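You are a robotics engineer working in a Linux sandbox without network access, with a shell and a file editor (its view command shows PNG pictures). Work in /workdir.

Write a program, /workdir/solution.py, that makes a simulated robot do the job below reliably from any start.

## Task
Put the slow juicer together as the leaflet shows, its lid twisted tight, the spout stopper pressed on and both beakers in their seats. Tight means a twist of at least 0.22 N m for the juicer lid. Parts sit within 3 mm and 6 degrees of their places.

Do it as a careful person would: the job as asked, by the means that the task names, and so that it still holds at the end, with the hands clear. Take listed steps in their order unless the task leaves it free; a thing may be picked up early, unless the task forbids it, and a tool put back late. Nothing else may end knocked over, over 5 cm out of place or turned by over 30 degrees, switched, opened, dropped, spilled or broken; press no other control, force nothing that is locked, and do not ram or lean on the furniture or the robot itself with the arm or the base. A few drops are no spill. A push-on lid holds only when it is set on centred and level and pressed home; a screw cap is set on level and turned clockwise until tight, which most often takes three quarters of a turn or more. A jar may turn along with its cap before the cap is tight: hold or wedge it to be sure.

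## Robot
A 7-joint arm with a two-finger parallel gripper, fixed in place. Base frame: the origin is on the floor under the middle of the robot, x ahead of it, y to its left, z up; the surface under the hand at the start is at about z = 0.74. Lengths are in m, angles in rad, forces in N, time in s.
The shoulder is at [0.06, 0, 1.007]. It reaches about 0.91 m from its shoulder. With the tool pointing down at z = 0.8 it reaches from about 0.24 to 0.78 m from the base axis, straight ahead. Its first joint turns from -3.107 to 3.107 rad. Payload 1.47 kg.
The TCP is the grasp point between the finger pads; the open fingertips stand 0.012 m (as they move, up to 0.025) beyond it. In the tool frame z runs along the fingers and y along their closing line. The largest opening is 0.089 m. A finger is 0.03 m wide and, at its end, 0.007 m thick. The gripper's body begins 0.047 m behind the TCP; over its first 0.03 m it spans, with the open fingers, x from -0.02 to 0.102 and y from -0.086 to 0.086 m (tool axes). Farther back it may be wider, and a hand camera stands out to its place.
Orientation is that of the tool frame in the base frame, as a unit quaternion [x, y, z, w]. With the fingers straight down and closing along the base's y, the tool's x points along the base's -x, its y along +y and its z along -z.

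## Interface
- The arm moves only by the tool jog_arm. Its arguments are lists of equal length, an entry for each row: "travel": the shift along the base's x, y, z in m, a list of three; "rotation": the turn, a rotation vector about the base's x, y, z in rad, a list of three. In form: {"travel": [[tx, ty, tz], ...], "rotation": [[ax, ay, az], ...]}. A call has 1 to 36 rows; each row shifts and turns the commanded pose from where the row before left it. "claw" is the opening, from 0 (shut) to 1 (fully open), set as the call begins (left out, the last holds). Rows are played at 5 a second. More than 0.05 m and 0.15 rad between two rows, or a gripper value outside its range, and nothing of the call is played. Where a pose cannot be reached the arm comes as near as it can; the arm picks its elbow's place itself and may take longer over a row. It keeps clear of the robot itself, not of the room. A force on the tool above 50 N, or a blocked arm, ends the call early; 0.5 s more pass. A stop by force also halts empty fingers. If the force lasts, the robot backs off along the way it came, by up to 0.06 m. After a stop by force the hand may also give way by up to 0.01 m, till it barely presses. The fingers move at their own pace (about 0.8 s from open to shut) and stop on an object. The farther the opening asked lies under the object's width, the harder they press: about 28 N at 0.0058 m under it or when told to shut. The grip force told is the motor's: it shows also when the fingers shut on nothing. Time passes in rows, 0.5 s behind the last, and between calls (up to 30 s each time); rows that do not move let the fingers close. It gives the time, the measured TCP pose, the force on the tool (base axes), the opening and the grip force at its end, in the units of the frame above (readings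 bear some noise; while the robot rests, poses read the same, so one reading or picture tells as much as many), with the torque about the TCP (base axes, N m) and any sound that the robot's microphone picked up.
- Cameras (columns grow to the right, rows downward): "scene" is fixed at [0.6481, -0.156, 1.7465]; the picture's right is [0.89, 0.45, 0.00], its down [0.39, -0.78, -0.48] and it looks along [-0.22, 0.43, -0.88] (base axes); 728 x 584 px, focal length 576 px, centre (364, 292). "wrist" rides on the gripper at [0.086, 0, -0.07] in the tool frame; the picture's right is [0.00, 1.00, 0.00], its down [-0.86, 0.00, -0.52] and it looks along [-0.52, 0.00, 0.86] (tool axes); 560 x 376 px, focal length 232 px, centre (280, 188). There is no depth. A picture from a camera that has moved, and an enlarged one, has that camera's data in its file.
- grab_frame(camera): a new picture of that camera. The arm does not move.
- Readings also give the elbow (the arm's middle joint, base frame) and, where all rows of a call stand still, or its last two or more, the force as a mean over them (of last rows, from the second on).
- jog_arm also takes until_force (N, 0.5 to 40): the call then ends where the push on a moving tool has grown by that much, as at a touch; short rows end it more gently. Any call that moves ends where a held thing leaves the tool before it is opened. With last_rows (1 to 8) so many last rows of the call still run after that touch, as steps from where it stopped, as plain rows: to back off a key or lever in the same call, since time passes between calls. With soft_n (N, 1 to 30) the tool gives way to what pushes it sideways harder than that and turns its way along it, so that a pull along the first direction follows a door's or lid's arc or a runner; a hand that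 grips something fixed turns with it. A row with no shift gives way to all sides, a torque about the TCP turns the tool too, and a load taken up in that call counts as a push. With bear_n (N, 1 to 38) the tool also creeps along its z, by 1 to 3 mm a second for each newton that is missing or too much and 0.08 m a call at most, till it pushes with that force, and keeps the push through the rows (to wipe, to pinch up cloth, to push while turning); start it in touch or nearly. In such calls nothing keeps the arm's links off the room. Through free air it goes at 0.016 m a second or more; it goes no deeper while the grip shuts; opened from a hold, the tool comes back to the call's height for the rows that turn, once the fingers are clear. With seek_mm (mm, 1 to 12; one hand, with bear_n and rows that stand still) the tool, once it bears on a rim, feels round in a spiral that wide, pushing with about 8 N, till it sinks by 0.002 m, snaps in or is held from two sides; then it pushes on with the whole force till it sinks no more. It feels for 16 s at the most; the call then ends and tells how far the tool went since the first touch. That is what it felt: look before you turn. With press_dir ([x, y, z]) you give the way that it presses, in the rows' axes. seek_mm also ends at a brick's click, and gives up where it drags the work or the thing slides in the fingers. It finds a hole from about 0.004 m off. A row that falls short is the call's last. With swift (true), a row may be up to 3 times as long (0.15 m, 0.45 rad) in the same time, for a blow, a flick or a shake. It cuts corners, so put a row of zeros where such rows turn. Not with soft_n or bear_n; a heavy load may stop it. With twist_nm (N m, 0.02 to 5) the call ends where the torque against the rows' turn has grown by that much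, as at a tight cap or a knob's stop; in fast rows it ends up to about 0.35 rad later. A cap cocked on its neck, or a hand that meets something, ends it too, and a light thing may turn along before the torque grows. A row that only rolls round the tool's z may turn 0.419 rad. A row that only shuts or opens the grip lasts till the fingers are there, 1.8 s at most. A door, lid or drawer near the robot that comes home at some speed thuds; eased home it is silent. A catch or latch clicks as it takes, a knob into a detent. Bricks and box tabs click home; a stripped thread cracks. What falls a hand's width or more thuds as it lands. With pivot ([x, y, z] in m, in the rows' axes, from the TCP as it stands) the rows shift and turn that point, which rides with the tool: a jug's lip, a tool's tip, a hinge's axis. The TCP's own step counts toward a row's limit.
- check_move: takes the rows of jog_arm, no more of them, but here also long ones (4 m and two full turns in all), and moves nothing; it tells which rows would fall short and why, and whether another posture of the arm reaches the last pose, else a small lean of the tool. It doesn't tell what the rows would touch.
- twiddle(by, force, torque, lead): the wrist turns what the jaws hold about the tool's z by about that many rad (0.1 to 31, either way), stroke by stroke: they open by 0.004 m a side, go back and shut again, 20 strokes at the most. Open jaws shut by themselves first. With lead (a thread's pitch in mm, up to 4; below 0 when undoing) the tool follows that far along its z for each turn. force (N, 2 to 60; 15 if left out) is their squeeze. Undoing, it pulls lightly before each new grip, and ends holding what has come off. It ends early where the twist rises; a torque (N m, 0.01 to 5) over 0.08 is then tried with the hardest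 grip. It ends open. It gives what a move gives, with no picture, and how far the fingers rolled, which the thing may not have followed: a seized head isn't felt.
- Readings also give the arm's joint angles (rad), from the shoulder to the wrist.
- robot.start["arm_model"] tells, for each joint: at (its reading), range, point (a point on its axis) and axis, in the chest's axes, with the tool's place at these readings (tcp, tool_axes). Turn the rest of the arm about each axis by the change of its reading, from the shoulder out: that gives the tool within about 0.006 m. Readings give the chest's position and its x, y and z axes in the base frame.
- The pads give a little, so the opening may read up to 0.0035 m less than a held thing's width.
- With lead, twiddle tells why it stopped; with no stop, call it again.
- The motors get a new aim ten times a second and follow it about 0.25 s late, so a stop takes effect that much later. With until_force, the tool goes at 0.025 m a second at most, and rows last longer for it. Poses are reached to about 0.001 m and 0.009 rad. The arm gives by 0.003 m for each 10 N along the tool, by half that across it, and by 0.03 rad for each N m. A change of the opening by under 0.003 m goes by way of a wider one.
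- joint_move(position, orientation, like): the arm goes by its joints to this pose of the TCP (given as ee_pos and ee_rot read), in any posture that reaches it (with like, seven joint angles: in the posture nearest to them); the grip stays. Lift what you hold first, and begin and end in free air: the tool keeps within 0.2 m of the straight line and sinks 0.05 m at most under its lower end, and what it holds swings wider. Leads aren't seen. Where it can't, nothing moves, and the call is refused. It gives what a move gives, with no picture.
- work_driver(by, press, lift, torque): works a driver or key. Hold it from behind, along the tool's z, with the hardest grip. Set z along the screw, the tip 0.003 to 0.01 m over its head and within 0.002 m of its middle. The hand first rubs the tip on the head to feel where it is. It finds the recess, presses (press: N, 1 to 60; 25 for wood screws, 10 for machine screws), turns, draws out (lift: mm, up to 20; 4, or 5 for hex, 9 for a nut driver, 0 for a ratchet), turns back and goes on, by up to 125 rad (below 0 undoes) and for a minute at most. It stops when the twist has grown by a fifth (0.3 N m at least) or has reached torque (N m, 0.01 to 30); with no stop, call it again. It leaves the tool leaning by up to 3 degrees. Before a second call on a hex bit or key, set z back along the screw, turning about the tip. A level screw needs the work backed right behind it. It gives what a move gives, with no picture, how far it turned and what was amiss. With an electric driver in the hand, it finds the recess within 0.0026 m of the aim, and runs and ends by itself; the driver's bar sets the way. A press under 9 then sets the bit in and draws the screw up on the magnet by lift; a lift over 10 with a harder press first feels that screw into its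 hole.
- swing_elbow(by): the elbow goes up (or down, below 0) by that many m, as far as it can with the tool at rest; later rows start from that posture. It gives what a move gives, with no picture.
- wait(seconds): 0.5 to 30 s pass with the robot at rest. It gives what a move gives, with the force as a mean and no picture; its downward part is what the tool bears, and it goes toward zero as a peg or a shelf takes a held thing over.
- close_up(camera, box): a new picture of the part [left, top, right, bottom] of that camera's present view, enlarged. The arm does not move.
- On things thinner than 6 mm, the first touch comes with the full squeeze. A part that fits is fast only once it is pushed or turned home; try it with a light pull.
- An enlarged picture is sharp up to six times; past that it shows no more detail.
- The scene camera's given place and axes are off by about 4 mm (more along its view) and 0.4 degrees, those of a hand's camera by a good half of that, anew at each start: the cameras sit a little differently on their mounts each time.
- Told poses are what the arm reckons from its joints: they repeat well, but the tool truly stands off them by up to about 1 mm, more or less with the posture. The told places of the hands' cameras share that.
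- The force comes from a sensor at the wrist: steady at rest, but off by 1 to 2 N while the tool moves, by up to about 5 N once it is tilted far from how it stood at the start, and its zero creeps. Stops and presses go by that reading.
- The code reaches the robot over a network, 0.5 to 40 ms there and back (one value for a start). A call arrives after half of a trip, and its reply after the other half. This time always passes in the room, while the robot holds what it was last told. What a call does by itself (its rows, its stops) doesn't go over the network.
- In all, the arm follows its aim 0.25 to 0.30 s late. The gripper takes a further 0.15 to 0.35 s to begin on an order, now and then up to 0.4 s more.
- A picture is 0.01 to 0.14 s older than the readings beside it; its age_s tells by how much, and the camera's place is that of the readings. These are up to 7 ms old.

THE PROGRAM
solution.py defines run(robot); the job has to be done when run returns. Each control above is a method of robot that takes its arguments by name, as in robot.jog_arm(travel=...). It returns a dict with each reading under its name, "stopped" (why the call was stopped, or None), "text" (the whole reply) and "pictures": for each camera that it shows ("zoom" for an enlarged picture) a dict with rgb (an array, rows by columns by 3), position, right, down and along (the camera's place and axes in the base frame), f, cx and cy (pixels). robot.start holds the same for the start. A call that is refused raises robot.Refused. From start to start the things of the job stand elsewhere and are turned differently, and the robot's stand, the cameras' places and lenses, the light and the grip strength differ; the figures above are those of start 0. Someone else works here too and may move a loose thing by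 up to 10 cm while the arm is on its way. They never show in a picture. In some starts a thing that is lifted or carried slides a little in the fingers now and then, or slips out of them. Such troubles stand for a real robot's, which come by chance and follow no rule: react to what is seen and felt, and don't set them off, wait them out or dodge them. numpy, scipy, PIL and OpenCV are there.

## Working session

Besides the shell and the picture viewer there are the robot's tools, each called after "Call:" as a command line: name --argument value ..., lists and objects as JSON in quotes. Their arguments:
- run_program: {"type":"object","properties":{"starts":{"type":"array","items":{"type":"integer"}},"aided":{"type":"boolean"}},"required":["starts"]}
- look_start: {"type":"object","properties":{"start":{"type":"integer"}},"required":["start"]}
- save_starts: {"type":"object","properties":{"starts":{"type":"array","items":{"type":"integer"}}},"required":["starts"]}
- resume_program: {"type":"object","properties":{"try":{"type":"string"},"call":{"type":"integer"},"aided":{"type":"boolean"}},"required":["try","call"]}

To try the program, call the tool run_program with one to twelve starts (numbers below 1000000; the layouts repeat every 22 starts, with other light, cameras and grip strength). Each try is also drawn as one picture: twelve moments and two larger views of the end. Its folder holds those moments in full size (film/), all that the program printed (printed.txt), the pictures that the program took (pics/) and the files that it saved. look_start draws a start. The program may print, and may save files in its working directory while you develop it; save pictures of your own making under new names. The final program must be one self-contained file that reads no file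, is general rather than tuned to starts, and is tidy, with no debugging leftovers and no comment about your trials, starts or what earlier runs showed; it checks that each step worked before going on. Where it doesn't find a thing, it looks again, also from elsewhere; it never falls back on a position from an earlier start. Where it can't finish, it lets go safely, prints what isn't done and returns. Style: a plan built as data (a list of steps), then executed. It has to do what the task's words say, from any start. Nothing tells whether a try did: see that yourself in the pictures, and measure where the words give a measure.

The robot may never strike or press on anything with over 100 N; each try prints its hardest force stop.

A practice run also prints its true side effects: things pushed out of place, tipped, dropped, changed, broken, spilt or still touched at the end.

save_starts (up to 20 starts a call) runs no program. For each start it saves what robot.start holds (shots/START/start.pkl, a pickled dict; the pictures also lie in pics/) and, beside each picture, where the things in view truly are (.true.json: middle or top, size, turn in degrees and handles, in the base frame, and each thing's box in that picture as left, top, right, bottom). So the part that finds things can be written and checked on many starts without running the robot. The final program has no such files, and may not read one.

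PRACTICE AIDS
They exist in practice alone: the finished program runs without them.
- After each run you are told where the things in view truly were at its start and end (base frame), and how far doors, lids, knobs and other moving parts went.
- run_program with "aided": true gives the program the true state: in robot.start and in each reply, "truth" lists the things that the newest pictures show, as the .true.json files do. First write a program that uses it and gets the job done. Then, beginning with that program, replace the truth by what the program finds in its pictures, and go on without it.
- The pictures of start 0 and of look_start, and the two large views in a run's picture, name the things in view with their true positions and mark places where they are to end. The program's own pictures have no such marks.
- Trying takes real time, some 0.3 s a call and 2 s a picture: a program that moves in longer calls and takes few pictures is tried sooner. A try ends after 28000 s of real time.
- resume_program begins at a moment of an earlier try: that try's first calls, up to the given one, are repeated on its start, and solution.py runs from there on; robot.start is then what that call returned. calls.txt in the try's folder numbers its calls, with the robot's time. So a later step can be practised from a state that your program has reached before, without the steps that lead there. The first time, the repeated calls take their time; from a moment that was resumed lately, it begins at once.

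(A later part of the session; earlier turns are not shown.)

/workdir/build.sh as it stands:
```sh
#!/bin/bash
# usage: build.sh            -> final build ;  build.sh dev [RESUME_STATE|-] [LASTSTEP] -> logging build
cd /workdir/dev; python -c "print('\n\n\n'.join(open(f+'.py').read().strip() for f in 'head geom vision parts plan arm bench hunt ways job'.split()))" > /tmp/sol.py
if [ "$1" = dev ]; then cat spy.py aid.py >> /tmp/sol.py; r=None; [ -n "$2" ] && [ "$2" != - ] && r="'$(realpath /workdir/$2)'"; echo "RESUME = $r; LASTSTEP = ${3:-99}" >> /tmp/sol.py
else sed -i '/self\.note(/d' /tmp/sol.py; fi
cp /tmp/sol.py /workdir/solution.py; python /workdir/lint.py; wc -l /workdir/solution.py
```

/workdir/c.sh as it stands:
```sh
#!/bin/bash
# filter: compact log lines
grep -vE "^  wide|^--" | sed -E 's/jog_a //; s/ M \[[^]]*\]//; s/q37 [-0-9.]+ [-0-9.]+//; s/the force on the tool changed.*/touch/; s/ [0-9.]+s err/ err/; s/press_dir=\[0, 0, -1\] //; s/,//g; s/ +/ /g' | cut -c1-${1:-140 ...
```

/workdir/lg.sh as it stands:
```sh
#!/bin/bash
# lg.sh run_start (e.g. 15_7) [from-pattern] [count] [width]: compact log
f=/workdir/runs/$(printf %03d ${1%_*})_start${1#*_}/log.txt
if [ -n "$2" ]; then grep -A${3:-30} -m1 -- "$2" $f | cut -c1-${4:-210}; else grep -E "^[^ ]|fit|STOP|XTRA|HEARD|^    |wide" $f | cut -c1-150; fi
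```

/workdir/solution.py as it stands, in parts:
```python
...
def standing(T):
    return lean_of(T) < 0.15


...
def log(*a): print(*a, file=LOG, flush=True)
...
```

```bash
cd /workdir; ./lg.sh 37_54 "== 13" 100 | ./c.sh 170
```

```text
== 13 set in auger call 319 566.6 507
 #320 t=570.4 n=14 claw=0.35 [519.5 252.4 891.9] F [0.6 0.1 0.0] gap 31.0 0.0 
 fit1 auger 0.78 d [2.1 -0.0 -0.0] [0.0 0.0 0.0] at [523.7 255.4 -0.0] err [-1.3 0.4 0.1] tilt 0/0.0
 #324 t=573.7 n=2 until_force=8 [521.4 254.4 865.5] F [0.0 0.4 0.1] gap 31.0 0.1 
 fit2 auger 0.78 d [-0.1 0.1 -0.0] [0.0 0.0 0.0] at [523.5 255.4 -0.1] err [-1.5 0.4 0.0] tilt 0/0.0
 #328 t=575.9 n=1 [520.7 253.5 856.2] F [0.2 0.2 -0.1] gap 31.0 0.0 
 #329 t=577.5 n=5 until_force=5 [521.3 253.7 836.8] F [0.4 0.5 -0.1] gap 31.0 0.1 
 #330 t=578.9 n=1 claw=0.00 [521.2 253.6 836.7] F [0.5 -0.1 -0.3] gap 17.6 27.8 
 #331 t=580.0 n=3 [521.0 253.4 872.1] F [0.4 0.4 -1.2] gap 17.6 27.8 
 #332 t=583.6 n=17 [536.1 373.9 1029.7] F [-1.0 -0.3 0.0] gap 0.0 22.4 STOP row 13: the held thing left the tool; the command 
set in auger: stopped in row 13: the held thing left the tool
 #333 t=585.0 n=1 claw=0.35 [536.2 373.5 1029.3] F [0.1 0.1 -0.2] gap 31.0 0.0 
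 #334 t=587.6 n=10 [460.9 314.4 1160.4] F [0.4 0.3 -0.4] gap 31.0 0.0 
 #337 t=596.1 n=28 claw=1.00 [582.9 204.1 914.7] F [0.1 0.1 -0.5] gap 88.9 0.0 
 #340 t=601.6 n=19 claw=1.00 [616.3 256.4 915.2] F [0.1 0.2 -0.2] gap 88.9 0.1 
 #343 t=606.9 n=18 claw=1.00 [553.7 265.7 916.2] F [-0.1 0.1 -0.2] gap 88.9 0.0 
 #344 swing t=607.9 n=0 by=0.30 [554.0 265.5 915.7] F [0.2 0.0 -0.4] gap 88.9 0.0 XTRA out of reach approached as far as the arm can: row 1
 any003 auger merit 1.59 at [587. 238. 29.] tilt 84.0 err [-1.3 -0.8 0.1] true tilt 83
 #347 t=630.2 n=20 claw=0.35 [627.2 232.6 893.0] F [0.3 0.0 -0.2] gap 31.3 0.1 
 fit4 auger 0.54 d [1.1 2.2 -1.2] [2.2 -1.2 -0.3] at [544.0 232.2 24.7] err [-2.6 -0.5 0.1] tilt 83/84.0
 #351 t=636.1 n=4 until_force=8 [649.8 225.6 819.5] F [0.1 0.1 -0.5] gap 31.3 0.0 
 fit5 auger 0.70 d [-0.7 -0.8 0.6] [-0.6 0.4 0.1] at [546.3 229.2 24.9] err [-0.7 -1.2 0.3] tilt 83/84.0
 #355 t=638.4 n=1 [645.9 228.1 811.7] F [0.4 -0.3 -0.5] gap 31.3 0.0 
 #356 t=640.2 n=6 until_force=5 [636.8 237.0 793.7] F [0.5 0.1 -0.2] gap 31.3 0.2 
 #357 t=641.5 n=1 claw=0.00 [636.7 236.9 793.6] F [0.6 0.2 -0.2] gap 16.9 28.1 
 #358 t=642.7 n=3 [636.6 237.4 827.9] F [0.0 0.0 -2.0] gap 16.9 27.2 
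 #359 t=649.0 n=22 [612.1 242.7 903.8] F [0.5 0.1 -1.5] gap 16.9 28.3 
 #360 swing t=650.3 n=0 by=0.30 [611.7 243.8 903.7] F [0.2 0.7 -1.2] gap 16.9 28.1 XTRA out of reach approached as far as the arm can: row 1
 fit6 auger 0.64 d [1.8 -0.0 -11.5] [-0.0 -0.0 -0.0] at [599.8 262.9 81.1] err [2.8 -8.2 9.2] tilt 13/0.1
 fit7 auger 0.80 d [0.0 0.1 1.8] [-0.4 13.1 0.1] at [591.7 278.2 71.4] err [-0.8 -1.3 -1.6] tilt 13/13.2
 #363 t=654.3 n=5 [610.5 244.5 908.7] F [0.4 0.1 -1.4] gap 16.9 27.9 
 fit8 auger 0.78 d [-0.0 0.1 0.2] [-0.0 -0.0 0.0] at [600.3 260.5 69.7] err [-0.7 -0.5 -1.2] tilt 1/0.1
 fit9 auger 0.91 d [0.1 0.1 0.1] [-0.5 -0.2 0.1] at [601.1 260.7 69.7] err [-0.3 -0.4 -1.2] tilt 1/0.6
 #366 t=658.8 n=4 until_force=8 [610.7 244.8 853.4] F [0.2 0.0 -1.6] gap 16.9 27.9 
 #367 t=661.3 n=10 until_force=4 [611.5 244.7 837.5] F [0.4 0.2 -0.8] gap 16.9 27.8 STOP row 10: touch
 #368 t=662.5 n=1 claw=0.35 [610.3 244.5 837.5] F [0.5 0.1 -0.6] gap 31.0 0.1 
 #369 t=663.9 n=4 [623.0 224.0 856.6] F [-0.2 0.0 -0.6] gap 31.0 0.0 
 #370 t=669.7 n=26 [511.9 217.9 1160.6] F [0.4 0.1 -0.2] gap 31.0 0.0 
 #373 t=677.8 n=26 claw=1.00 [598.5 227.4 915.6] F [0.2 0.0 0.1] gap 88.9 0.1 
 #374 swing t=679.0 n=0 by=0.30 [598.7 227.7 916.0] F [0.4 0.1 -0.1] gap 88.9 0.1 XTRA out of reach approached as far as the arm can: row 1
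 #377 t=684.3 n=18 claw=1.00 [630.3 280.8 915.8] F [-0.2 -0.1 -0.5] gap 88.9 0.0 
 #380 t=689.4 n=17 claw=1.00 [570.0 288.1 916.6] F [0.1 -0.2 -0.2] gap 88.9 0.1 
 #381 swing t=690.8 n=0 by=0.30 [570.0 288.2 915.8] F [0.6 -0.2 -0.3] gap 88.9 0.0 XTRA out of reach approached as far as the arm can: row 1
 any010 auger merit 1.87 at [599. 262. 42.] tilt 0.0 err [-0.7 0.6 0.1] true tilt 0
 #384 t=712.6 n=19 claw=0.35 [597.5 259.5 892.4] F [0.0 -0.2 0.0] gap 31.3 0.1 
 fit11 auger 0.70 d [0.7 0.4 0.0] [0.0 0.0 -0.0] at [599.8 262.3 0.0] err [-0.2 1.3 0.1] tilt 0/0.0
 #388 t=715.9 n=2 until_force=8 [596.7 260.8 865.1] F [0.2 0.2 0.0] gap 31.3 0.1 
 fit12 auger 0.73 d [0.2 -0.1 0.1] [0.0 -0.0 -0.0] at [600.0 262.3 0.1] err [0.0 1.3 0.2] tilt 0/0.0
 #392 t=718.2 n=1 [597.6 260.9 857.0] F [0.1 0.1 0.2] gap 31.3 0.1 
 #393 t=719.8 n=5 until_force=5 [597.9 260.8 837.8] F [0.3 0.0 0.2] gap 31.3 0.1 
 #394 t=721.2 n=1 claw=0.00 [597.9 260.8 837.7] F [0.2 0.1 0.2] gap 17.6 28.0 
 #395 t=722.3 n=3 [597.9 260.9 872.8] F [0.0 -0.1 -1.7] gap 17.6 27.9 
 #396 t=727.0 n=17 [529.3 473.6 1064.7] F [-0.1 -0.2 -1.1] gap 17.6 27.5 
 fit13 auger 0.54 d [-0.0 -0.0 1.7] [0.0 -0.0 -0.0] at [531.7 476.4 225.2] err [-1.4 1.4 -1.7] tilt 0/0.1
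 fit14 auger 0.51 d [0.0 -0.0 0.7] [0.0 -0.0 -0.0] at [531.7 476.4 226.3] err [-1.3 1.4 -0.6] tilt 0/0.1
 fit15 base 0.64 d [0.4 0.2 -0.0] [0.0 0.0 -0.0] at [539.4 482.9 0.0] err [-1.6 0.0 0.5] tilt 0/0.1 yaw 150.0/149.9
 #399 t=731.0 n=2 until_force=8 [536.5 480.5 1046.0] F [0.2 0.0 -1.3] gap 17.6 28.5 
 fit16 auger 0.59 d [-0.0 0.0 0.2] [-0.0 -0.0 0.0] at [538.4 483.4 206.1] err [-0.7 1.4 -1.8] tilt 0/0.1
 fit17 auger 0.60 d [-0.0 0.0 0.2] [-0.1 -0.1 0.0] at [538.3 483.3 206.0] err [-0.8 1.3 -1.9] tilt 0/0.1
 fit18 basket 0.63 d [0.9 -0.1 -0.0] [0.0 0.0 -0.0] at [538.9 483.6 119.7] err [-1.1 0.6 -0.3] tilt 0/0.0
 #402 t=733.8 n=1 [537.9 481.0 1046.2] F [0.3 -0.2 -1.4] gap 17.6 27.9 
 #403 t=740.9 n=33 until_force=4 [538.0 481.5 971.7] F [0.7 0.1 0.0] gap 17.6 27.9 STOP row 33: touch
 lowered -1.5
 #404 t=742.1 n=1 claw=0.35 [538.0 481.5 971.7] F [0.4 0.1 0.0] gap 31.7 0.1 
 #405 t=743.2 n=3 [537.3 480.7 999.4] F [0.5 -0.2 -0.3] gap 31.7 0.1 
 fit19 auger 0.79 d [0.1 -0.1 -0.1] [-0.1 0.8 -0.0] at [539.0 483.7 133.6] err [-0.6 1.1 -0.3] tilt 0/0.8
 seated [ 0.08 -0.06 -0.07] lean 0.8 share 0.79
The juicer is put together.
real 710
```

```bash
cd /workdir
./build.sh dev - 13; cat dev/drop.py >> solution.py; cat >> solution.py <<'E'
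SEED=4; SHARE=(0.3,0.7); COUNT=1; ONLY=['auger']
_bg = best_grasp
def best_grasp(bench, name, choices, goals=()):
    if name == 'auger' and not goals and not LAST.get('body') and not standing(bench.poses[name]):
        g, T = _bg(bench, name, [c for c in choices if c.width > 0.04])
        if g is not None:
            log('BODY HOLD', g.width); 
            if len(bench.tried[name]) > 1: LAST['body'] = 1
            return g, T
    return _bg(bench, name, choices, goals)
E
```

```text
2151 /workdir/solution.py
```

Call:
run_program --starts '[10,32,76,98,3,5,12,17]' --aided true

```text
start 10: the program ran to its end; ended at 1157 s after 526 calls; force stops 0; side effects: juicer auger on the floor; picture: runs/038_start10/film.png
truly, at the start (base frame, m): juicer base middle [0.541, 0.483, 0.815], turned 150.0 degrees; juice beaker middle [0.103, 0.683, 0.78], turned -162.0 degrees; pulp beaker middle [0.799, 0.067, 0.78], turned 67.0 degrees; juice sieve middle [0.324, 0.422, 0.755], turned 34.0 degrees; juicer bowl middle [0.197, 0.815, 0.767], turned -28.0 degrees; pulp gate middle [0.451, 0.333, 0.762], turned -53.0 degrees; sealing ring middle [0.398, 0.302, 0.746], turned -143.0 degrees; wiper cage middle [0.81, 0.329, 0.773], turned -40.0 degrees; strainer basket middle [0.691, 0.208, 0.781], turned -21.0 degrees; juicer auger middle [0.525, 0.255, 0.782], turned -146.0 degrees; feed hopper middle [0.202, 0.557, 0.76], turned 35.0 degrees; food pusher middle [0.582, 0.132, 0.783], turned 129.0 degrees; spout stopper middle [0.415, 0.409, 0.75], turned -121.0 degrees; juicer lid middle [0.328, 0.611, 0.79], turned -43.0 degrees; small drying stand middle [0.451, 0.333, 0.746], turned -53.0 degrees
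truly, at the end (base frame, m): juicer base middle [0.604, 0.413, 0.815], turned 147.0 degrees; juice beaker middle [0.516, 0.472, 0.793], turned -120.0 degrees; pulp beaker middle [0.694, 0.355, 0.793], turned 49.0 degrees; juice sieve middle [0.517, 0.472, 0.83], turned -29.0 degrees; juicer bowl middle [0.602, 0.415, 0.882], turned 146.0 degrees; pulp gate middle [0.675, 0.365, 0.877], turned -124.0 degrees; wiper cage middle [0.604, 0.414, 0.893], turned 2.0 degrees; strainer basket middle [0.604, 0.414, 0.901], turned 6.0 degrees; juicer auger middle [0.538, 0.171, 0.028], turned -111.0 degrees; feed hopper middle [0.202, 0.557, 0.76], turned 35.0 degrees; food pusher middle [0.582, 0.132, 0.783], turned 129.0 degrees; spout stopper middle [0.533, 0.461, 0.881], turned 131.0 degrees; juicer lid middle [0.328, 0.611, 0.79], turned -43.0 degrees
measure base: the base is no longer where it was seen
set in auger: dropped on purpose
set in auger: out of patience
GAVE UP auger
The juicer is put together.
real 1593

start 32: the program ran to its end; ended at 715 s after 382 calls; force stops 0; side effects: none; picture: runs/038_start32/film.png
truly, at the start (base frame, m): juicer base middle [0.541, 0.483, 0.815], turned 150.0 degrees; juice beaker middle [0.103, 0.683, 0.78], turned -162.0 degrees; pulp beaker middle [0.799, 0.067, 0.78], turned 67.0 degrees; juice sieve middle [0.324, 0.422, 0.755], turned 34.0 degrees; juicer bowl middle [0.197, 0.815, 0.767], turned -28.0 degrees; pulp gate middle [0.451, 0.333, 0.762], turned -53.0 degrees; sealing ring middle [0.398, 0.302, 0.746], turned -143.0 degrees; wiper cage middle [0.81, 0.329, 0.773], turned -40.0 degrees; strainer basket middle [0.691, 0.208, 0.781], turned -21.0 degrees; juicer auger middle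 [0.525, 0.255, 0.782], turned -146.0 degrees; feed hopper middle [0.202, 0.557, 0.76], turned 35.0 degrees; food pusher middle [0.582, 0.132, 0.783], turned 129.0 degrees; spout stopper middle [0.415, 0.409, 0.75], turned -121.0 degrees; juicer lid middle [0.328, 0.611, 0.79], turned -43.0 degrees; small drying stand middle [0.451, 0.333, 0.746], turned -53.0 degrees
truly, at the end (base frame, m): juicer base middle [0.541, 0.483, 0.815], turned 150.0 degrees; juice beaker middle [0.449, 0.535, 0.793], turned 107.0 degrees; pulp beaker middle [0.633, 0.43, 0.793], turned 37.0 degrees; juice sieve middle [0.449, 0.536, 0.83], turned -27.0 degrees; juicer bowl middle [0.539, 0.484, 0.882], turned 150.0 degrees; pulp gate middle [0.615, 0.439, 0.877], turned -120.0 degrees; wiper cage middle [0.54, 0.482, 0.893], turned -40.0 degrees; strainer basket middle [0.54, 0.483, 0.901], turned 9.0 degrees; juicer auger middle [0.541, 0.483, 0.916], turned -124.0 degrees; feed hopper middle [0.202, 0.557, 0.76], turned 35.0 degrees; food pusher middle [0.582, 0.132, 0.783], turned 129.0 degrees; spout stopper middle [0.467, 0.525, 0.881], turned -135.0 degrees; juicer lid middle [0.328, 0.611, 0.79], turned -43.0 degrees; small drying stand middle [0.451, 0.333, 0.746], turned -53.0 degrees; slow juicer leaflet middle [0.75, 0.654, 0.873], turned -49.0 degrees
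set in bowl: the fingers met something on their way round the bowl
set in auger: dropped on purpose
The juicer is put together.
real 1187

start 76: the program ran to its end; ended at 647 s after 357 calls; force stops 0; side effects: none; picture: runs/038_start76/film.png
truly, at the start (base frame, m): juicer base middle [0.541, 0.483, 0.815], turned 150.0 degrees; juice beaker middle [0.103, 0.683, 0.78], turned -162.0 degrees; pulp beaker middle [0.799, 0.067, 0.78], turned 67.0 degrees; juice sieve middle [0.324, 0.422, 0.755], turned 34.0 degrees; juicer bowl middle [0.197, 0.815, 0.767], turned -28.0 degrees; pulp gate middle [0.451, 0.333, 0.762], turned -53.0 degrees; sealing ring middle [0.398, 0.302, 0.746], turned -143.0 degrees; wiper cage middle [0.81, 0.329, 0.773], turned -40.0 degrees; strainer basket middle [0.691, 0.208, 0.781], turned -21.0 degrees; juicer auger middle [0.525, 0.255, 0.782], turned -146.0 degrees; feed hopper middle [0.202, 0.557, 0.76], turned 35.0 degrees; food pusher middle [0.582, 0.132, 0.783], turned 129.0 degrees; spout stopper middle [0.415, 0.409, 0.75], turned -121.0 degrees; juicer lid middle [0.328, 0.611, 0.79], turned -43.0 degrees
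truly, at the end (base frame, m): juicer base middle [0.541, 0.483, 0.815], turned 150.0 degrees; juice beaker middle [0.449, 0.536, 0.793], turned -118.0 degrees; pulp beaker middle [0.633, 0.43, 0.793], turned 37.0 degrees; juice sieve middle [0.449, 0.536, 0.83], turned -26.0 degrees; juicer bowl middle [0.539, 0.484, 0.882], turned 150.0 degrees; pulp gate middle [0.616, 0.439, 0.877], turned -121.0 degrees; wiper cage middle [0.541, 0.483, 0.893], turned -40.0 degrees; strainer basket middle [0.54, 0.483, 0.901], turned 9.0 degrees; juicer auger middle [0.541, 0.483, 0.916], turned -124.0 degrees; feed hopper middle [0.202, 0.557, 0.76], turned 35.0 degrees; food pusher middle [0.582, 0.132, 0.783], turned 129.0 degrees; spout stopper middle [0.467, 0.525, 0.881], turned -135.0 degrees; juicer lid middle [0.328, 0.611, 0.79], turned -43.0 degrees; small drying stand middle [0.451, 0.333, 0.746], turned -53.0 degrees; slow juicer leaflet middle [0.75, 0.654, 0.873], turned -49.0 degrees
set in auger: dropped on purpose
The juicer is put together.
real 1055

start 98: the program ran to its end; ended at 756 s after 408 calls; force stops 0; side effects: none; picture: runs/038_start98/film.png
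truly, at the start (base frame, m): juicer base middle [0.541, 0.483, 0.815], turned 150.0 degrees; juice beaker middle [0.103, 0.683, 0.78], turned -162.0 degrees; pulp beaker middle [0.799, 0.067, 0.78], turned 67.0 degrees; juice sieve middle [0.324, 0.422, 0.755], turned 34.0 degrees; juicer bowl middle [0.197, 0.815, 0.767], turned -28.0 degrees; pulp gate middle [0.451, 0.333, 0.762], turned -53.0 degrees; sealing ring middle [0.398, 0.302, 0.746], turned -143.0 degrees; wiper cage middle [0.81, 0.329, 0.773], turned -40.0 degrees; strainer basket middle [0.691, 0.208, 0.781], turned -21.0 degrees; juicer auger middle [0.525, 0.255, 0.782], turned -146.0 degrees; feed hopper middle [0.202, 0.557, 0.76], turned 35.0 degrees; food pusher middle [0.582, 0.132, 0.783], turned 129.0 degrees; spout stopper middle [0.415, 0.409, 0.75], turned -121.0 degrees; juicer lid middle [0.328, 0.611, 0.79], turned -43.0 degrees
truly, at the end (base frame, m): juicer base middle [0.541, 0.483, 0.815], turned 150.0 degrees; juice beaker middle [0.449, 0.537, 0.793], turned -118.0 degrees; pulp beaker middle [0.633, 0.43, 0.793], turned 38.0 degrees; juice sieve middle [0.449, 0.537, 0.83], turned -27.0 degrees; juicer bowl middle [0.54, 0.484, 0.882], turned 150.0 degrees; pulp gate middle [0.615, 0.439, 0.877], turned -121.0 degrees; wiper cage middle [0.541, 0.482, 0.893], turned -40.0 degrees; strainer basket middle [0.541, 0.483, 0.901], turned 5.0 degrees; juicer auger middle [0.541, 0.482, 0.916], turned 103.0 degrees; feed hopper middle [0.202, 0.557, 0.76], turned 35.0 degrees; food pusher middle [0.582, 0.132, 0.783], turned 129.0 degrees; spout stopper middle [0.468, 0.526, 0.881], turned -135.0 degrees; juicer lid middle [0.328, 0.611, 0.79], turned -43.0 degrees; small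 drying stand middle [0.451, 0.333, 0.746], turned -53.0 degrees; slow juicer leaflet middle [0.75, 0.654, 0.873], turned -49.0 degrees
set in auger: dropped on purpose
The juicer is put together.
real 1188

start 3: the program ran to its end; ended at 680 s after 390 calls; force stops 0; side effects: none; picture: runs/038_start3/film.png
truly, at the start (base frame, m): juicer base middle [0.476, 0.466, 0.815], turned -55.0 degrees; juice beaker middle [0.205, 0.647, 0.78], turned 111.0 degrees; pulp beaker middle [0.754, -0.008, 0.78], turned -64.0 degrees; juice sieve middle [0.318, 0.384, 0.755], turned 131.0 degrees; juicer bowl middle [0.326, 0.738, 0.767], turned -32.0 degrees; pulp gate middle [0.419, 0.201, 0.762], turned -29.0 degrees; sealing ring middle [0.551, 0.198, 0.746], turned -63.0 degrees; wiper cage middle [0.741, 0.236, 0.773], turned -163.0 degrees; strainer basket middle [0.622, 0.145, 0.781], turned -150.0 degrees; juicer auger middle [0.621, 0.301, 0.782], turned -55.0 degrees; feed hopper middle [0.007, 0.66, 0.76], turned 113.0 degrees; food pusher middle [0.459, 0.268, 0.783], turned -54.0 degrees; spout stopper middle [0.394, 0.299, 0.75], turned -170.0 degrees; juicer lid middle [0.165, 0.461, 0.79], turned -61.0 degrees; small drying stand middle [0.419, 0.201, 0.746], turned -29.0 degrees
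truly, at the end (base frame, m): juicer base middle [0.476, 0.466, 0.815], turned -55.0 degrees; juice beaker middle [0.537, 0.379, 0.793], turned -3.0 degrees; pulp beaker middle [0.414, 0.553, 0.793], turned 57.0 degrees; juice sieve middle [0.538, 0.38, 0.83], turned 167.0 degrees; juicer bowl middle [0.477, 0.465, 0.882], turned -54.0 degrees; pulp gate middle [0.424, 0.537, 0.877], turned 36.0 degrees; wiper cage middle [0.476, 0.467, 0.893], turned -157.0 degrees; strainer basket middle [0.475, 0.467, 0.901], turned -114.0 degrees; juicer auger middle [0.475, 0.467, 0.916], turned -41.0 degrees; feed hopper middle [0.007, 0.66, 0.76], turned 113.0 degrees; food pusher middle [0.459, 0.268, 0.783], turned -54.0 degrees; spout stopper middle [0.526, 0.398, 0.881], turned -60.0 degrees; juicer lid middle [0.165, 0.461, 0.79], turned -61.0 degrees; slow juicer leaflet middle [0.688, 0.6, 0.873], turned -54.0 degrees; small drying stand middle [0.418, 0.202, 0.746], turned -29.0 degrees
set in auger: dropped on purpose
The juicer is put together.
real 950

start 5: the program ran to its end; ended at 773 s after 409 calls; force stops 0; side effects: none; picture: runs/038_start5/film.png
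truly, at the start (base frame, m): juicer base middle [0.432, 0.38, 0.815], turned -37.0 degrees; juice beaker middle [0.268, 0.62, 0.78], turned -28.0 degrees; pulp beaker middle [0.724, 0.054, 0.78], turned 17.0 degrees; juice sieve middle [0.218, 0.332, 0.755], turned 124.0 degrees; juicer bowl middle [0.395, 0.752, 0.767], turned -97.0 degrees; pulp gate middle [0.394, 0.243, 0.762], turned -53.0 degrees; sealing ring middle [0.543, 0.05, 0.746], turned 42.0 degrees; wiper cage middle [0.7, 0.269, 0.773], turned -149.0 degrees; strainer basket middle [0.614, 0.165, 0.781], turned -29.0 degrees; juicer auger middle [0.435, 0.051, 0.782], turned 158.0 degrees; feed hopper middle [0.069, 0.63, 0.76], turned 13.0 degrees; food pusher middle [0.405, 0.157, 0.783], turned -11.0 degrees; spout stopper middle [0.294, 0.259, 0.75], turned -172.0 degrees; juicer lid middle [0.122, 0.436, 0.79], turned 136.0 degrees; small drying stand middle [0.394, 0.243, 0.746], turned -53.0 degrees; slow juicer leaflet middle [0.673, 0.548, 0.873], turned -45.0 degrees
truly, at the end (base frame, m): juicer base middle [0.432, 0.38, 0.815], turned -37.0 degrees; juice beaker middle [0.517, 0.316, 0.793], turned -126.0 degrees; pulp beaker middle [0.348, 0.445, 0.793], turned 144.0 degrees; juice sieve middle [0.517, 0.317, 0.83], turned 60.0 degrees; juicer bowl middle [0.434, 0.379, 0.882], turned -38.0 degrees; pulp gate middle [0.364, 0.434, 0.877], turned 52.0 degrees; wiper cage middle [0.432, 0.38, 0.893], turned -82.0 degrees; strainer basket middle [0.432, 0.38, 0.901], turned 7.0 degrees; juicer auger middle [0.432, 0.379, 0.916], turned -156.0 degrees; feed hopper middle [0.069, 0.63, 0.76], turned 13.0 degrees; food pusher middle [0.405, 0.157, 0.783], turned -11.0 degrees;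 spout stopper middle [0.499, 0.328, 0.881], turned 93.0 degrees; juicer lid middle [0.122, 0.436, 0.79], turned 136.0 degrees; small drying stand middle [0.395, 0.243, 0.746], turned -53.0 degrees; slow juicer leaflet middle [0.673, 0.548, 0.873], turned -45.0 degrees
set in bowl: the bowl slipped out of the fingers
set in auger: dropped on purpose
The juicer is put together.
real 1176

start 12: the program ran to its end; ended at 911 s after 411 calls; force stops 0; side effects: none; picture: runs/038_start12/film.png
truly, at the start (base frame, m): juicer base middle [0.374, 0.429, 0.815], turned -44.0 degrees; juice beaker middle [0.093, 0.678, 0.78], turned -129.0 degrees; pulp beaker middle [0.701, 0.183, 0.78], turned 105.0 degrees; juice sieve middle [0.201, 0.411, 0.755], turned 64.0 degrees; juicer bowl middle [0.286, 0.742, 0.767], turned 134.0 degrees; pulp gate middle [0.383, 0.241, 0.762], turned -42.0 degrees; sealing ring middle [0.284, 0.246, 0.746], turned -134.0 degrees; wiper cage middle [0.56, 0.287, 0.773], turned 50.0 degrees; strainer basket middle [0.457, 0.177, 0.781], turned -137.0 degrees; juicer auger middle [0.691, 0.008, 0.782], turned -137.0 degrees; feed hopper middle [0.099, 0.492, 0.76], turned -33.0 degrees; food pusher middle [0.571, 0.071, 0.783], turned 15.0 degrees; spout stopper middle [0.491, 0.458, 0.75], turned -30.0 degrees; juicer lid middle [0.191, 0.615, 0.79], turned -46.0 degrees; small drying stand middle [0.383, 0.241, 0.746], turned -42.0 degrees
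truly, at the end (base frame, m): juicer base middle [0.374, 0.429, 0.815], turned -44.0 degrees; juice beaker middle [0.451, 0.355, 0.793], turned 97.0 degrees; pulp beaker middle [0.299, 0.503, 0.793], turned -149.0 degrees; juice sieve middle [0.451, 0.355, 0.83], turned -26.0 degrees; juicer bowl middle [0.376, 0.427, 0.882], turned -45.0 degrees; pulp gate middle [0.313, 0.49, 0.877], turned 46.0 degrees; wiper cage middle [0.374, 0.43, 0.893], turned 66.0 degrees; strainer basket middle [0.374, 0.428, 0.901], turned -106.0 degrees; juicer auger middle [0.452, 0.488, 0.767], turned -136.0 degrees; feed hopper middle [0.099, 0.492, 0.76], turned -33.0 degrees; food pusher middle [0.571, 0.071, 0.783], turned 15.0 degrees; spout stopper middle [0.435, 0.369, 0.881], turned -60.0 degrees; juicer lid middle [0.191, 0.615, 0.79], turned -46.0 degrees; slow juicer leaflet middle [0.604, 0.567, 0.873], turned -48.0 degrees; small drying stand middle [0.382, 0.241, 0.746], turned -42.0 degrees
set in auger: dropped on purpose
set in auger: there is no way to grasp the auger
GAVE UP auger
The juicer is put together.
real 1339

start 17: the program ran to its end; ended at 671 s after 389 calls; force stops 0; side effects: none; picture: runs/038_start17/film.png
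truly, at the start (base frame, m): juicer base middle [0.319, 0.499, 0.815], turned -57.0 degrees; juice beaker middle [-0.043, 0.743, 0.78], turned -40.0 degrees; pulp beaker middle [0.494, 0.14, 0.78], turned -37.0 degrees; juice sieve middle [0.049, 0.45, 0.755], turned -7.0 degrees; juicer bowl middle [0.136, 0.797, 0.767], turned -137.0 degrees; pulp gate middle [0.222, 0.376, 0.762], turned -65.0 degrees; sealing ring middle [0.648, 0.202, 0.746], turned 8.0 degrees; wiper cage middle [0.674, 0.433, 0.773], turned 51.0 degrees; strainer basket middle [0.483, 0.309, 0.781], turned 46.0 degrees; juicer auger middle [0.35, 0.198, 0.782], turned -95.0 degrees; feed hopper middle [-0.093, 0.622, 0.76], turned -74.0 degrees; food pusher middle [0.448, 0.072, 0.783], turned -111.0 degrees; spout stopper middle [0.139, 0.391, 0.75], turned -25.0 degrees; juicer lid middle [0.077, 0.601, 0.79], turned -45.0 degrees; small drying stand middle [0.222, 0.376, 0.746], turned -65.0 degrees
truly, at the end (base frame, m): juicer base middle [0.319, 0.499, 0.815], turned -57.0 degrees; juice beaker middle [0.376, 0.411, 0.793], turned -56.0 degrees; pulp beaker middle [0.261, 0.588, 0.793], turned 56.0 degrees; juice sieve middle [0.377, 0.41, 0.83], turned -9.0 degrees; juicer bowl middle [0.32, 0.498, 0.882], turned -56.0 degrees; pulp gate middle [0.27, 0.571, 0.877], turned 35.0 degrees; wiper cage middle [0.319, 0.5, 0.893], turned 131.0 degrees; strainer basket middle [0.319, 0.499, 0.901], turned 80.0 degrees; juicer auger middle [0.318, 0.5, 0.916], turned -13.0 degrees; feed hopper middle [-0.093, 0.622, 0.76], turned -74.0 degrees; food pusher middle [0.448, 0.072, 0.783], turned -111.0 degrees; spout stopper middle [0.367, 0.429, 0.881], turned 24.0 degrees; juicer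 lid middle [0.077, 0.601, 0.79], turned -45.0 degrees; small drying stand middle [0.222, 0.376, 0.746], turned -65.0 degrees; slow juicer leaflet middle [0.502, 0.665, 0.873], turned -50.0 degrees
set in auger: dropped on purpose
The juicer is put together.
real 961
```

```bash
cd /workdir; for s in 10 32 76 98 3 5 12 17; do echo "--- $s"; grep -E "BODY|DROPPED|any[0-9]+ auger|^set in" runs/038_start$s/log.txt | cut -c1-130 | head -12; done; ./lg.sh 38_32 "== 7" 32 | ./c.sh 170;  ./lg.sh 38_5 "== 7" 22 | ./c.sh 170
```

```text
--- 10
DROPPED auger 9 of 17
set in auger: dropped on purpose
  any133 auger merit 0.42 at [603. 414. 196.] tilt 1.1 8s err [ 65.1 242.8 907.6] true tilt 81
  any134 auger merit 0.38 at [602. 414. 176.] tilt 1.3 15s err [ 64.1 242.7 887.9] true tilt 81
  any135 auger merit 0.05 at [624. 420. 206.] tilt 7.8 6s err [ 85.7 248.8 918.1] true tilt 81
  any136 auger merit 0.58 at [982.  -3.  43.] tilt 47.9 26s err [ 444.2 -174.4  755.4] true tilt 81
  any137 auger nothing at [674. -60. 782.]
  any138 auger merit 0.69 at [530.  61.  29.] tilt 84.0 19s err [  -7.7 -109.9  741.1] true tilt 81
  any139 auger merit 0.59 at [531.  36.  29.] tilt 84.0 17s err [  -7.3 -135.2  741.1] true tilt 81
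  any140 auger merit 0.58 at [543.  40.  29.] tilt 84.0 15s err [   5.5 -130.9  741.1] true tilt 81
  any141 auger nothing at [682. -68. 769.]
  any142 auger nothing at [628. -14. 769.]
--- 32
set in bowl: the fingers met something on their way round the bowl
DROPPED auger 10 of 19
set in auger: dropped on purpose
  any131 auger merit 2.30 at [519. 368.  42.] tilt 0.0 23s err [-0.9  0.9  0.1] true tilt 0
--- 76
DROPPED auger 9 of 18
set in auger: dropped on purpose
  any129 auger merit 2.04 at [518. 367.  42.] tilt 0.0 20s err [-0.4 -0.5  0.1] true tilt 0
--- 98
DROPPED auger 9 of 18
set in auger: dropped on purpose
  any132 auger merit 1.69 at [512. 261.  29.] tilt 84.0 27s err [ 0.5 -0.7  1.1] true tilt 82
BODY HOLD 0.05798077111583015
  any137 auger merit 2.18 at [705. 200.  42.] tilt 0.0 19s err [1.2 0.2 0.1] true tilt 0
--- 3
DROPPED auger 3 of 13
set in auger: dropped on purpose
  any129 auger merit 1.75 at [540. 235.  31.] tilt 79.6 28s err [0.4 1.2 2.3] true tilt 79
BODY HOLD 0.05798077111583015
  any134 auger merit 2.02 at [571. 190.  42.] tilt 0.0 26s err [-1.1  0.5  0.1] true tilt 0
--- 5
set in bowl: the bowl slipped out of the fingers
DROPPED auger 5 of 23
set in auger: dropped on purpose
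  any129 auger merit 2.13 at [410.  48.  29.] tilt 84.0 21s err [ 0.8 -0.3  0.1] true tilt 84
BODY HOLD 0.05916742529941669
  any131 auger merit 2.01 at [409.  48.  29.] tilt 84.0 21s err [ 0.4 -0.3  0.1] true tilt 84
BODY HOLD 0.05798077111583015
  any136 auger merit 2.07 at [603.  83.  42.] tilt 0.0 22s err [-0.2  0.1  0.1] true tilt 0
--- 12
DROPPED auger 17 of 29
set in auger: dropped on purpose
  any122 auger merit 2.30 at [452. 488.  30.] tilt 113.1 28s err [-0.3  0.4  3.3] true tilt 113
set in auger: there is no way to grasp the auger
  any123 auger merit 2.28 at [452. 488.  30.] tilt 113.1 26s err [-0.1  0.4  3.3] true tilt 113
set in auger: there is no way to grasp the auger
  any124 auger merit 2.02 at [452. 488.  30.] tilt 113.1 30s err [-0.1  0.4  3.3] true tilt 113
set in auger: there is no way to grasp the auger
  any125 auger merit 2.35 at [452. 488.  30.] tilt 113.1 23s err [-0.4  0.5  3.3] true tilt 113
set in auger: there is no way to grasp the auger
  any126 auger merit 2.30 at [452. 488.  30.] tilt 113.1 27s err [-0.4  0.4  3.3] true tilt 113
set in auger: there is no way to grasp the auger
--- 17
DROPPED auger 9 of 18
set in auger: dropped on purpose
  any130 auger merit 1.92 at [287. 297.  32.] tilt 78.6 31s err [0.5 0.1 2.9] true tilt 78
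BODY HOLD 0.05798077111583015
  any135 auger merit 1.87 at [584. 165.  42.] tilt 0.0 18s err [ 0.3 -0.8  0.1] true tilt 0
== 7 set in bowl call 114 190.5 253
 #115 t=199.2 n=18 claw=0.22 [150.3 790.6 894.4] F [0.2 -1.4 0.4] gap 19.7 0.1 
 #116 swing t=200.2 n=0 by=0.30 [150.0 790.3 894.0] F [0.1 -1.4 0.1] gap 19.7 0.2 XTRA out of reach approached as far as the arm can: row 1
 fit63 bowl 0.48 d [2.4 -2.2 -0.2] [0.0 0.0 0.1] at [195.1 815.4 -0.2] err [-0.1 -0.5 0.3] tilt 0/0.0 yaw -28.0/-28.1
 #120 t=205.3 n=4 until_force=8 [150.5 786.5 839.3] F [-0.2 -1.1 -0.1] gap 19.7 0.0 
 #121 swing t=206.4 n=0 by=0.30 [151.0 786.9 839.1] F [-0.1 -1.2 -0.4] gap 19.7 0.1 XTRA out of reach approached as far as the arm can: row 1
 fit64 bowl 0.42 d [0.1 0.3 0.1] [0.0 0.0 0.0] at [195.4 815.7 -0.1] err [0.2 -0.3 0.4] tilt 0/0.0 yaw -28.0/-28.1
 #125 t=209.0 n=1 [151.2 787.9 831.1] F [0.0 -1.3 -0.1] gap 20.1 0.1 
 #126 t=211.7 n=9 until_force=5 [152.1 787.4 797.4] F [0.1 -0.4 -0.1] gap 20.1 0.3 STOP row 9: touch
set in bowl: the fingers met something on their way round the bowl
 #127 t=213.7 n=7 [149.8 786.1 839.5] F [-0.2 -1.3 -0.6] gap 20.1 0.0 
 #128 t=217.7 n=16 [156.0 570.2 1160.4] F [0.4 -0.7 0.1] gap 19.7 0.1 
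 #131 t=225.2 n=25 claw=1.00 [273.7 700.6 982.1] F [0.2 -0.2 0.2] gap 88.7 0.0 
 #134 t=230.7 n=19 claw=1.00 [200.5 782.0 959.8] F [0.3 -0.9 1.5] gap 88.7 0.3 
 #137 t=236.4 n=20 claw=1.00 [101.7 731.3 981.8] F [0.1 -0.2 0.4] gap 88.7 0.1 
 #138 swing t=237.4 n=0 by=0.30 [102.2 731.4 982.3] F [0.0 -0.5 0.2] gap 88.7 0.1 XTRA out of reach approached as far as the arm can: row 1
 any065 bowl merit 2.33 at [196. 814. 28.] tilt 0.0 err [-1.1 0.4 0.5] true tilt 0
 #141 t=273.2 n=21 claw=0.22 [244.9 802.1 893.3] F [-0.2 -1.2 -0.1] gap 19.7 0.1 
 fit66 bowl 0.51 d [0.6 -0.4 -0.3] [0.0 -0.0 -0.3] at [194.4 814.7 -0.3] err [-0.8 -0.3 0.2] tilt 0/0.0 yaw -29.0/-28.7
 #145 t=278.4 n=4 until_force=8 [244.5 801.1 838.6] F [0.0 -1.3 0.2] gap 19.7 0.2 
 fit67 bowl 0.54 d [-0.2 0.2 -0.2] [-0.0 0.0 0.0] at [194.4 814.9 -0.5] err [-0.8 -0.0 0.0] tilt 0/0.0 yaw -29.0/-28.7
 #149 t=281.1 n=1 [244.6 801.8 830.2] F [0.4 -1.1 0.1] gap 19.7 0.1 
 #150 t=283.4 n=9 until_force=5 [243.6 802.2 797.6] F [-0.6 -0.6 2.1] gap 19.7 0.2 
 #151 t=284.8 n=1 claw=0.00 [245.6 801.8 797.8] F [0.1 -1.7 3.2] gap 7.5 27.5 
 #152 t=286.0 n=3 [244.4 801.1 830.1] F [0.1 -1.5 -2.0] gap 7.5 27.8 
 #153 t=290.4 n=12 [183.1 724.5 867.8] F [-0.3 -1.1 -1.7] gap 7.5 28.1 
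 #154 swing t=291.5 n=0 by=0.30 [182.8 724.4 867.8] F [-0.6 -1.1 -2.0] gap 7.5 28.2 XTRA out of reach approached as far as the arm can: row 1
 fit68 bowl 0.45 d [-2.3 0.3 -0.3] [0.1 0.9 -8.6] at [150.2 687.9 69.3] err [1.3 -0.1 -1.3] tilt 1/0.7 yaw 32.0/31.2
 fit69 bowl 0.51 d [0.7 0.2 -0.0] [0.1 -0.2 -0.5] at [150.2 688.0 69.4] err [1.2 0.1 -1.2] tilt 1/0.5 yaw 32.0/31.7
 fit70 bowl 0.57 d [0.6 0.2 -0.0] [0.1 -0.5 -0.2] at [150.3 688.2 69.5] err [1.1 0.5 -1.0] tilt 1/0.6 yaw 32.0/31.9
 #157 t=304.0 n=31 [138.6 647.3 867.5] F [0.9 -0.4 -0.9] gap 7.5 27.5 
 #158 swing t=305.4 n=0 by=0.30 [139.2 647.6 867.8] F [1.0 -0.3 -1.0] gap 7.5 28.0 XTRA out of reach approached as far as the arm can: row 1
== 7 set in bowl call 121 185.6 240
 #122 t=194.0 n=19 claw=0.22 [411.0 695.8 892.9] F [-0.6 0.0 1.4] gap 19.6 0.1 
 fit64 bowl 0.54 d [1.4 -0.5 -0.1] [0.0 0.0 -0.1] at [395.2 753.5 -0.1] err [-0.0 -0.5 0.4] tilt 0/0.0 yaw -97.0/-97.5
 #126 t=199.1 n=4 until_force=8 [417.1 708.6 839.4] F [-0.4 -0.1 1.3] gap 19.6 0.1 
 fit65 bowl 0.51 d [-0.1 -0.3 -0.2] [0.0 0.0 -0.1] at [394.9 753.6 -0.4] err [-0.3 -0.4 0.1] tilt 0/0.0 yaw -97.0/-97.6
 #130 t=201.8 n=1 [417.1 708.0 829.3] F [-0.5 -0.1 0.9] gap 19.6 0.0 
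 #131 t=204.2 n=9 until_force=5 [416.8 707.9 795.3] F [-0.3 0.1 1.3] gap 19.6 0.1 
 #132 t=205.6 n=1 claw=0.00 [416.8 708.1 795.8] F [-0.4 0.5 2.0] gap 6.8 20.8 
 #133 t=206.8 n=3 [416.8 707.6 830.7] F [-0.3 -0.1 0.9] gap 0.8 2.0 
set in bowl: the bowl slipped out of the fingers
 #134 t=208.1 n=1 claw=0.22 [416.8 707.6 830.4] F [-0.4 -0.1 1.2] gap 20.0 0.0 
 #135 t=212.0 n=16 [295.9 530.3 1159.4] F [-0.1 0.4 0.7] gap 20.0 0.1 
 #138 t=220.1 n=26 claw=1.00 [415.3 656.3 935.7] F [-0.1 0.1 0.7] gap 88.8 0.1 
 #141 t=225.6 n=19 claw=1.00 [378.3 718.0 956.6] F [0.5 0.1 0.8] gap 88.8 0.0 
 #144 t=231.2 n=19 claw=1.00 [307.4 703.9 935.5] F [0.1 -0.2 0.2] gap 88.8 0.1 
 #145 swing t=232.3 n=0 by=0.30 [307.5 704.1 935.7] F [0.1 0.2 0.6] gap 88.8 0.1 XTRA out of reach approached as far as the arm can: row 1
 any066 bowl merit 2.11 at [395. 747. 28.] tilt 0.0 err [ 0.4 -0.2 0.5] true tilt 0
 #148 t=269.1 n=26 claw=0.22 [406.0 692.2 894.1] F [-0.7 -0.2 1.6] gap 20.0 0.1 
 fit67 bowl 0.50 d [0.1 -0.4 -0.2] [-0.0 -0.0 -0.1] at [394.9 748.8 -0.2] err [-0.1 -0.3 0.3] tilt 0/0.0 yaw -91.0/-90.8
 #152 t=274.2 n=4 until_force=8 [410.3 700.4 838.4] F [-0.5 -0.1 1.4] gap 20.0 0.0 
 fit68 bowl 0.56 d [-0.1 -0.1 -0.2] [-0.0 -0.0 -0.1] at [394.8 748.8 -0.4] err [-0.2 -0.2 0.1] tilt 0/0.0 yaw -91.0/-90.8
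 #156 t=277.0 n=1 [410.3 701.0 830.2] F [-0.3 -0.3 2.0] gap 20.0 0.0 
```

```bash
cd /workdir; ./build.sh; cp solution.py tmp/final_c.py; awk 'length>120' solution.py | wc -l; grep -nE "note|log\(|open\(|pickle|start ?[0-9]|run ?0|TODO|debug" solution.py; cat dev/arm.py
```

```text
2049 /workdir/solution.py
0
1040:    logs = np.log(cv2.GaussianBlur(view.rgb, (0, 0), 0.7) + 6)
1722:        """Tells whether the part is seen in its seat, in doubt from two sides, and notes where it is seen."""
# ---------------------------------------------------------------- hand and arm

SHOULDER = np.array([0.06, 0.0, 1.007])
UPPER_ARM, FOREARM = 0.2977, 0.3512
FULL_GAP = 0.089
PAD_HALF_WIDTH = 15.5 * MM
DOWN = np.diag([1.0, -1.0, -1.0])

PALM = (Laid(Prism([(-21, -47), (21, -47), (38, -153), (-38, -153)], -52, 52), pose(R=turn([np.pi / 2, 0, 0]))),
        tube(0, 40, -250, -153), block(76, 108, -13, 13, -96, -62, clear=True),
        block(36, 80, -5, 5, -124, -85, clear=True),
        block(-56, -33, -20, 20, -117, -77))


class Trouble(Exception):
    """A step did not go as planned and has to be taken up again."""


def fingertip(gap):
    """How far the fingertips stand beyond the TCP at this opening."""
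    return (np.sqrt(55 ** 2 - (gap / MM / 2 - 8.9) ** 2) - 30) * MM


@lru_cache(None)
def hand_at(gap_mm):
    h, t = gap_mm / 2, fingertip(gap_mm * MM) / MM
    swing = np.arcsin(35.5 / 55) - np.arcsin((h - 8.9) / 55)
    y, z = 35 + 52 * np.cos(swing) - 22 * np.sin(swing), -90 + 52 * np.sin(swing) + 22 * np.cos(swing)
    outlines = [([(h, t), (h + 7, t), (h + 7, t - 38), (h, t - 38)], 15.5),
                ([(h + 7, t - 7), (h + 14, t - 7), (h + 16, t - 38), (h + 7, t - 38)], 13),
                ([(h + 3, t - 38), (h + 18, t - 38), (y, z + 3), (y, z - 5), (35, -90), (14, -75)], 14)]
    return Shape(*PALM, *(slab([(side * a, b) for a, b in corners], half)
                          for corners, half in outlines for side in (1, -1)))


def hand(gap):
    return hand_at(int(np.clip(round(gap / MM), 0, 89)))


def bearing(point):
    return float(np.arctan2(point[1] - SHOULDER[1], point[0] - SHOULDER[0]))


def span(point):
    return float(np.hypot(point[0] - SHOULDER[0], point[1] - SHOULDER[1]))


Posture = namedtuple("Posture", "elbow wrist forearm stretch swivel bend roll")


def posture(T):
    """How the arm stands, elbow up, with its tool at T."""
    z = T[:3, 2]
    flange = T[:3, 3] - 0.247 * z - SHOULDER
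    forearm = flange
    for _ in range(5):
        out = unit(forearm - (forearm @ z) * z)
        wrist = flange - 0.076 * out
        stretch = np.linalg.norm(wrist)
        d = np.clip(stretch, 0.1, UPPER_ARM + FOREARM - 1e-4)
        level = unit(wrist * [1, 1, 0])
        slope = np.arcsin(wrist[2] / stretch) - np.arccos((FOREARM ** 2 + d ** 2 - UPPER_ARM ** 2) / (2 * FOREARM * d))
        forearm = np.cos(slope - 0.2225) * level + np.sin(slope - 0.2225) * UP
    elbow = wrist - FOREARM * (np.cos(slope) * level + np.sin(slope) * UP)
    side = np.cross(UP, level)
    swivel = np.arctan2(z @ side, z @ np.cross(side, forearm))
    return Posture(elbow + SHOULDER, wrist + SHOULDER, forearm, stretch, swivel, np.arccos(forearm @ z),
                   np.arctan2(out @ T[:3, 1] * -1, out @ T[:3, 0]))


def reachable(T):
    arm = posture(T)
    return 0.2 < arm.stretch < 0.64 and abs(arm.swivel) < 2.1 and 0.22 < arm.bend < 2.7 and abs(arm.roll) < 2.85


def polar(T):
    """A tool pose as bearing, distance and height, with its lean and roll as seen along that bearing."""
    angle = bearing(T[:3, 3])
    R = turn([0, 0, -angle]) @ T[:3, :3] @ DOWN
    lean = unit(np.cross(UP, R[:, 2])) * np.arccos(np.clip(R[2, 2], -1, 1))
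    return np.array([angle, span(T[:3, 3]), T[2, 3], lean[0], lean[1], yaw_of(turn(-lean) @ R)])


def from_polar(angle, distance, height, lean_x=0.0, lean_y=0.0, roll=0.0):
    position = [SHOULDER[0] + distance * np.cos(angle), SHOULDER[1] + distance * np.sin(angle), height]
    return pose(position, turn([0, 0, angle]) @ turn([lean_x, lean_y, 0]) @ turn([0, 0, roll]) @ DOWN)


def straight_over(T, roll):
    """The tool pointing down at the table where T is."""
    return from_polar(bearing(T[:3, 3]), span(T[:3, 3]), TABLE, roll=roll)


def sweep(corners, step=0.04, twist=0.125):
    """Tool poses along a way through polar corners, starting and ending gently."""
    corners = np.array(corners)
    legs = np.diff(corners, axis=0)
    shift = np.linalg.norm(np.c_[legs[:, 0] * np.maximum(corners[1:, 1], corners[:-1, 1]), legs[:, 1:3]], axis=1)
    spin = np.hypot(legs[:, 0] + legs[:, 5], np.linalg.norm(legs[:, 3:5], axis=1))
    poses = []
    for start, leg, rows in zip(corners, legs, np.maximum(shift / step, spin / twist)):
        if rows > 0.003:
            pace = np.r_[0.5, np.ones(int(np.ceil(rows - 1))), 0.5] if rows > 1 else np.ones(1)
            poses += [from_polar(*(start + share * leg)) for share in np.cumsum(pace) / pace.sum()]
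    return poses


def within_reach(T, height=None, distance=np.inf):
    """T at this height and no farther out than this, drawn in until the arm can reach it."""
    place = polar(T)
    place[1:3] = min(place[1], distance), place[2] if height is None else height
    while place[1] > 0.3 and posture(from_polar(*place)).stretch > 0.63:
        place[1] -= 5 * MM
    return from_polar(*place)


def body(tool, gap, step):
    """Points on the hand and along the forearm, which bulges to one side at the wrist, and the radius of each."""
    arm, skin, back = posture(tool), hand(gap).surface(step), np.linspace(0, 0.34, 9)
    bulge = arm.wrist + 0.055 * unit(np.cross(tool[:3, 2], arm.forearm))
    links = np.r_[np.linspace(apply(tool, [0, 0, -0.247]), arm.wrist, 3), bulge - np.outer(back[:3], arm.forearm),
                  arm.wrist - np.outer(back, arm.forearm)]
    return np.r_[apply(tool, skin), links], np.r_[2 * MM * (skin[:, 2] < -45 * MM), np.full(6, 0.055), 0.055 + back / 8]


class Arm:
    """Moves the tool along given poses and takes the hand camera's pictures."""

    def __init__(self, robot):
        self.robot = robot
        self.reading = robot.start
        self.correction = np.eye(4)
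        self.offsets = []
        self.heard = ""
        self.rested = True
        self.wide = View(robot.start["pictures"]["wrist"])
        self.align(self.wide)
        self.aim = self.tool

    def told(self):
        return pose(self.reading["ee_pos"], Rotation.from_quat(self.reading["ee_rot"]).as_matrix())

    def align(self, view):
        """Keeps the readings of the tool's pose in step with the finer ones that come with pictures."""
        self.tool, told = view.tool, self.told()
        self.offsets.append(np.r_[view.tool[:3, 3] - told[:3, 3], rotvec(view.tool[:3, :3] @ told[:3, :3].T)])

    def take(self, reading, aim):
        """Takes in a reply. The joints stick a little, so the commanded pose is trusted more than one reading."""
        self.reading, self.rested = reading, False
        self.heard += " " + str(reading.get("heard") or "")
        offset, told = np.median(self.offsets, 0), self.told()
        self.tool = pose(told[:3, 3] + offset[:3], turn(offset[3:]) @ told[:3, :3])
        sound = not reading["stopped"] and apart(aim, self.tool) < 2.5 * MM
        self.aim = between(aim, self.tool, 0.3) if sound else self.tool

    @property
    def gap(self):
        return self.reading["finger_gap"]

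    @property
    def time(self):
        return self.reading["t"]

    @property
    def twist(self):
        return self.reading["moment"][2]

    def follow(self, poses, **how):
        """Plays the poses as rows; tells whether they ended at the force or the twist that was asked for."""
        for first in range(0, len(poses), 36):
            rows = [self.aim, *poses[first:first + 36]]
            self.take(self.robot.jog_arm(
                travel=[(b - a)[:3, 3].tolist() for a, b in zip(rows, rows[1:])],
                rotation=[rotvec(b[:3, :3] @ a[:3, :3].T).round(9).tolist() for a, b in zip(rows, rows[1:])],
                **how), rows[-1])
            if self.reading["stopped"]:
                if "asked" not in self.reading["stopped"]:
                    raise Trouble(self.reading["stopped"].split(";")[0])
                return True
            short = apart(rows[-1], self.tool) > 8 * MM or angle_between(rows[-1], self.tool) > 0.08
            if short and "bear_n" not in how:
                raise Trouble("the arm fell short of its goal")
        return False

    def raise_elbow(self):
        """The elbow drifts aside as the arm moves; this brings it back to where the ways were planned with it."""
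        if self.reading["elbow"][2] < posture(self.aim).elbow[2] - 5 * MM:
            self.take(self.robot.swing_elbow(by=0.3), self.aim)

    def line(self, goal, step=0.02, **how):
        rows = int(max(apart(self.aim, goal) / step, angle_between(self.aim, goal) / 0.08)) + 1
        return self.follow([between(self.aim, goal, (k + 1) / rows) for k in range(rows)], **how)

    def settle(self, goal):
        """Goes to a goal close by; a small bob frees the joints as long as the tool stands beside it."""
        self.line(goal, 0.01)
        for _ in range(3):
            if np.linalg.norm((self.tool - goal)[:2, 3]) > 0.45 * MM:
                self.follow([shifted(goal, 4 * MM * UP), goal])

    def claw(self, gap):
        self.follow([self.aim], claw=float(np.clip(gap / FULL_GAP, 0, 1)))

    def overview(self):
        return View(self.robot.grab_frame(camera="scene")["pictures"]["scene"])

    def look(self, points=None):
        """A picture of the hand's camera, enlarged round these points if there are any."""
        if not self.rested:
            self.take(self.robot.wait(seconds=0.5), self.aim)
            self.rested = True
        if points is None:
            picture = self.robot.grab_frame(camera="wrist")["pictures"]["wrist"]
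        else:
            whole = self.wide.size
            pixels = self.wide.project(points, self.tool @ CAMERA_MOUNT @ self.correction)
            low, high = (np.clip(p, 0, whole) for p in (pixels.min(0), pixels.max(0)))
            size = whole * np.clip(np.max((high - low + 16) / whole), 0.2, 1)
            corner = np.clip((low + high - size) / 2, 0, whole - size)
            box = [int(round(c)) for c in (*corner, *(corner + size))]
            picture = self.robot.close_up(camera="wrist", box=box)["pictures"]["zoom"]
        view = View(picture, self.correction)
        self.align(view)
        view.hand = [(hand(self.gap), view.tool)]
        return view
```

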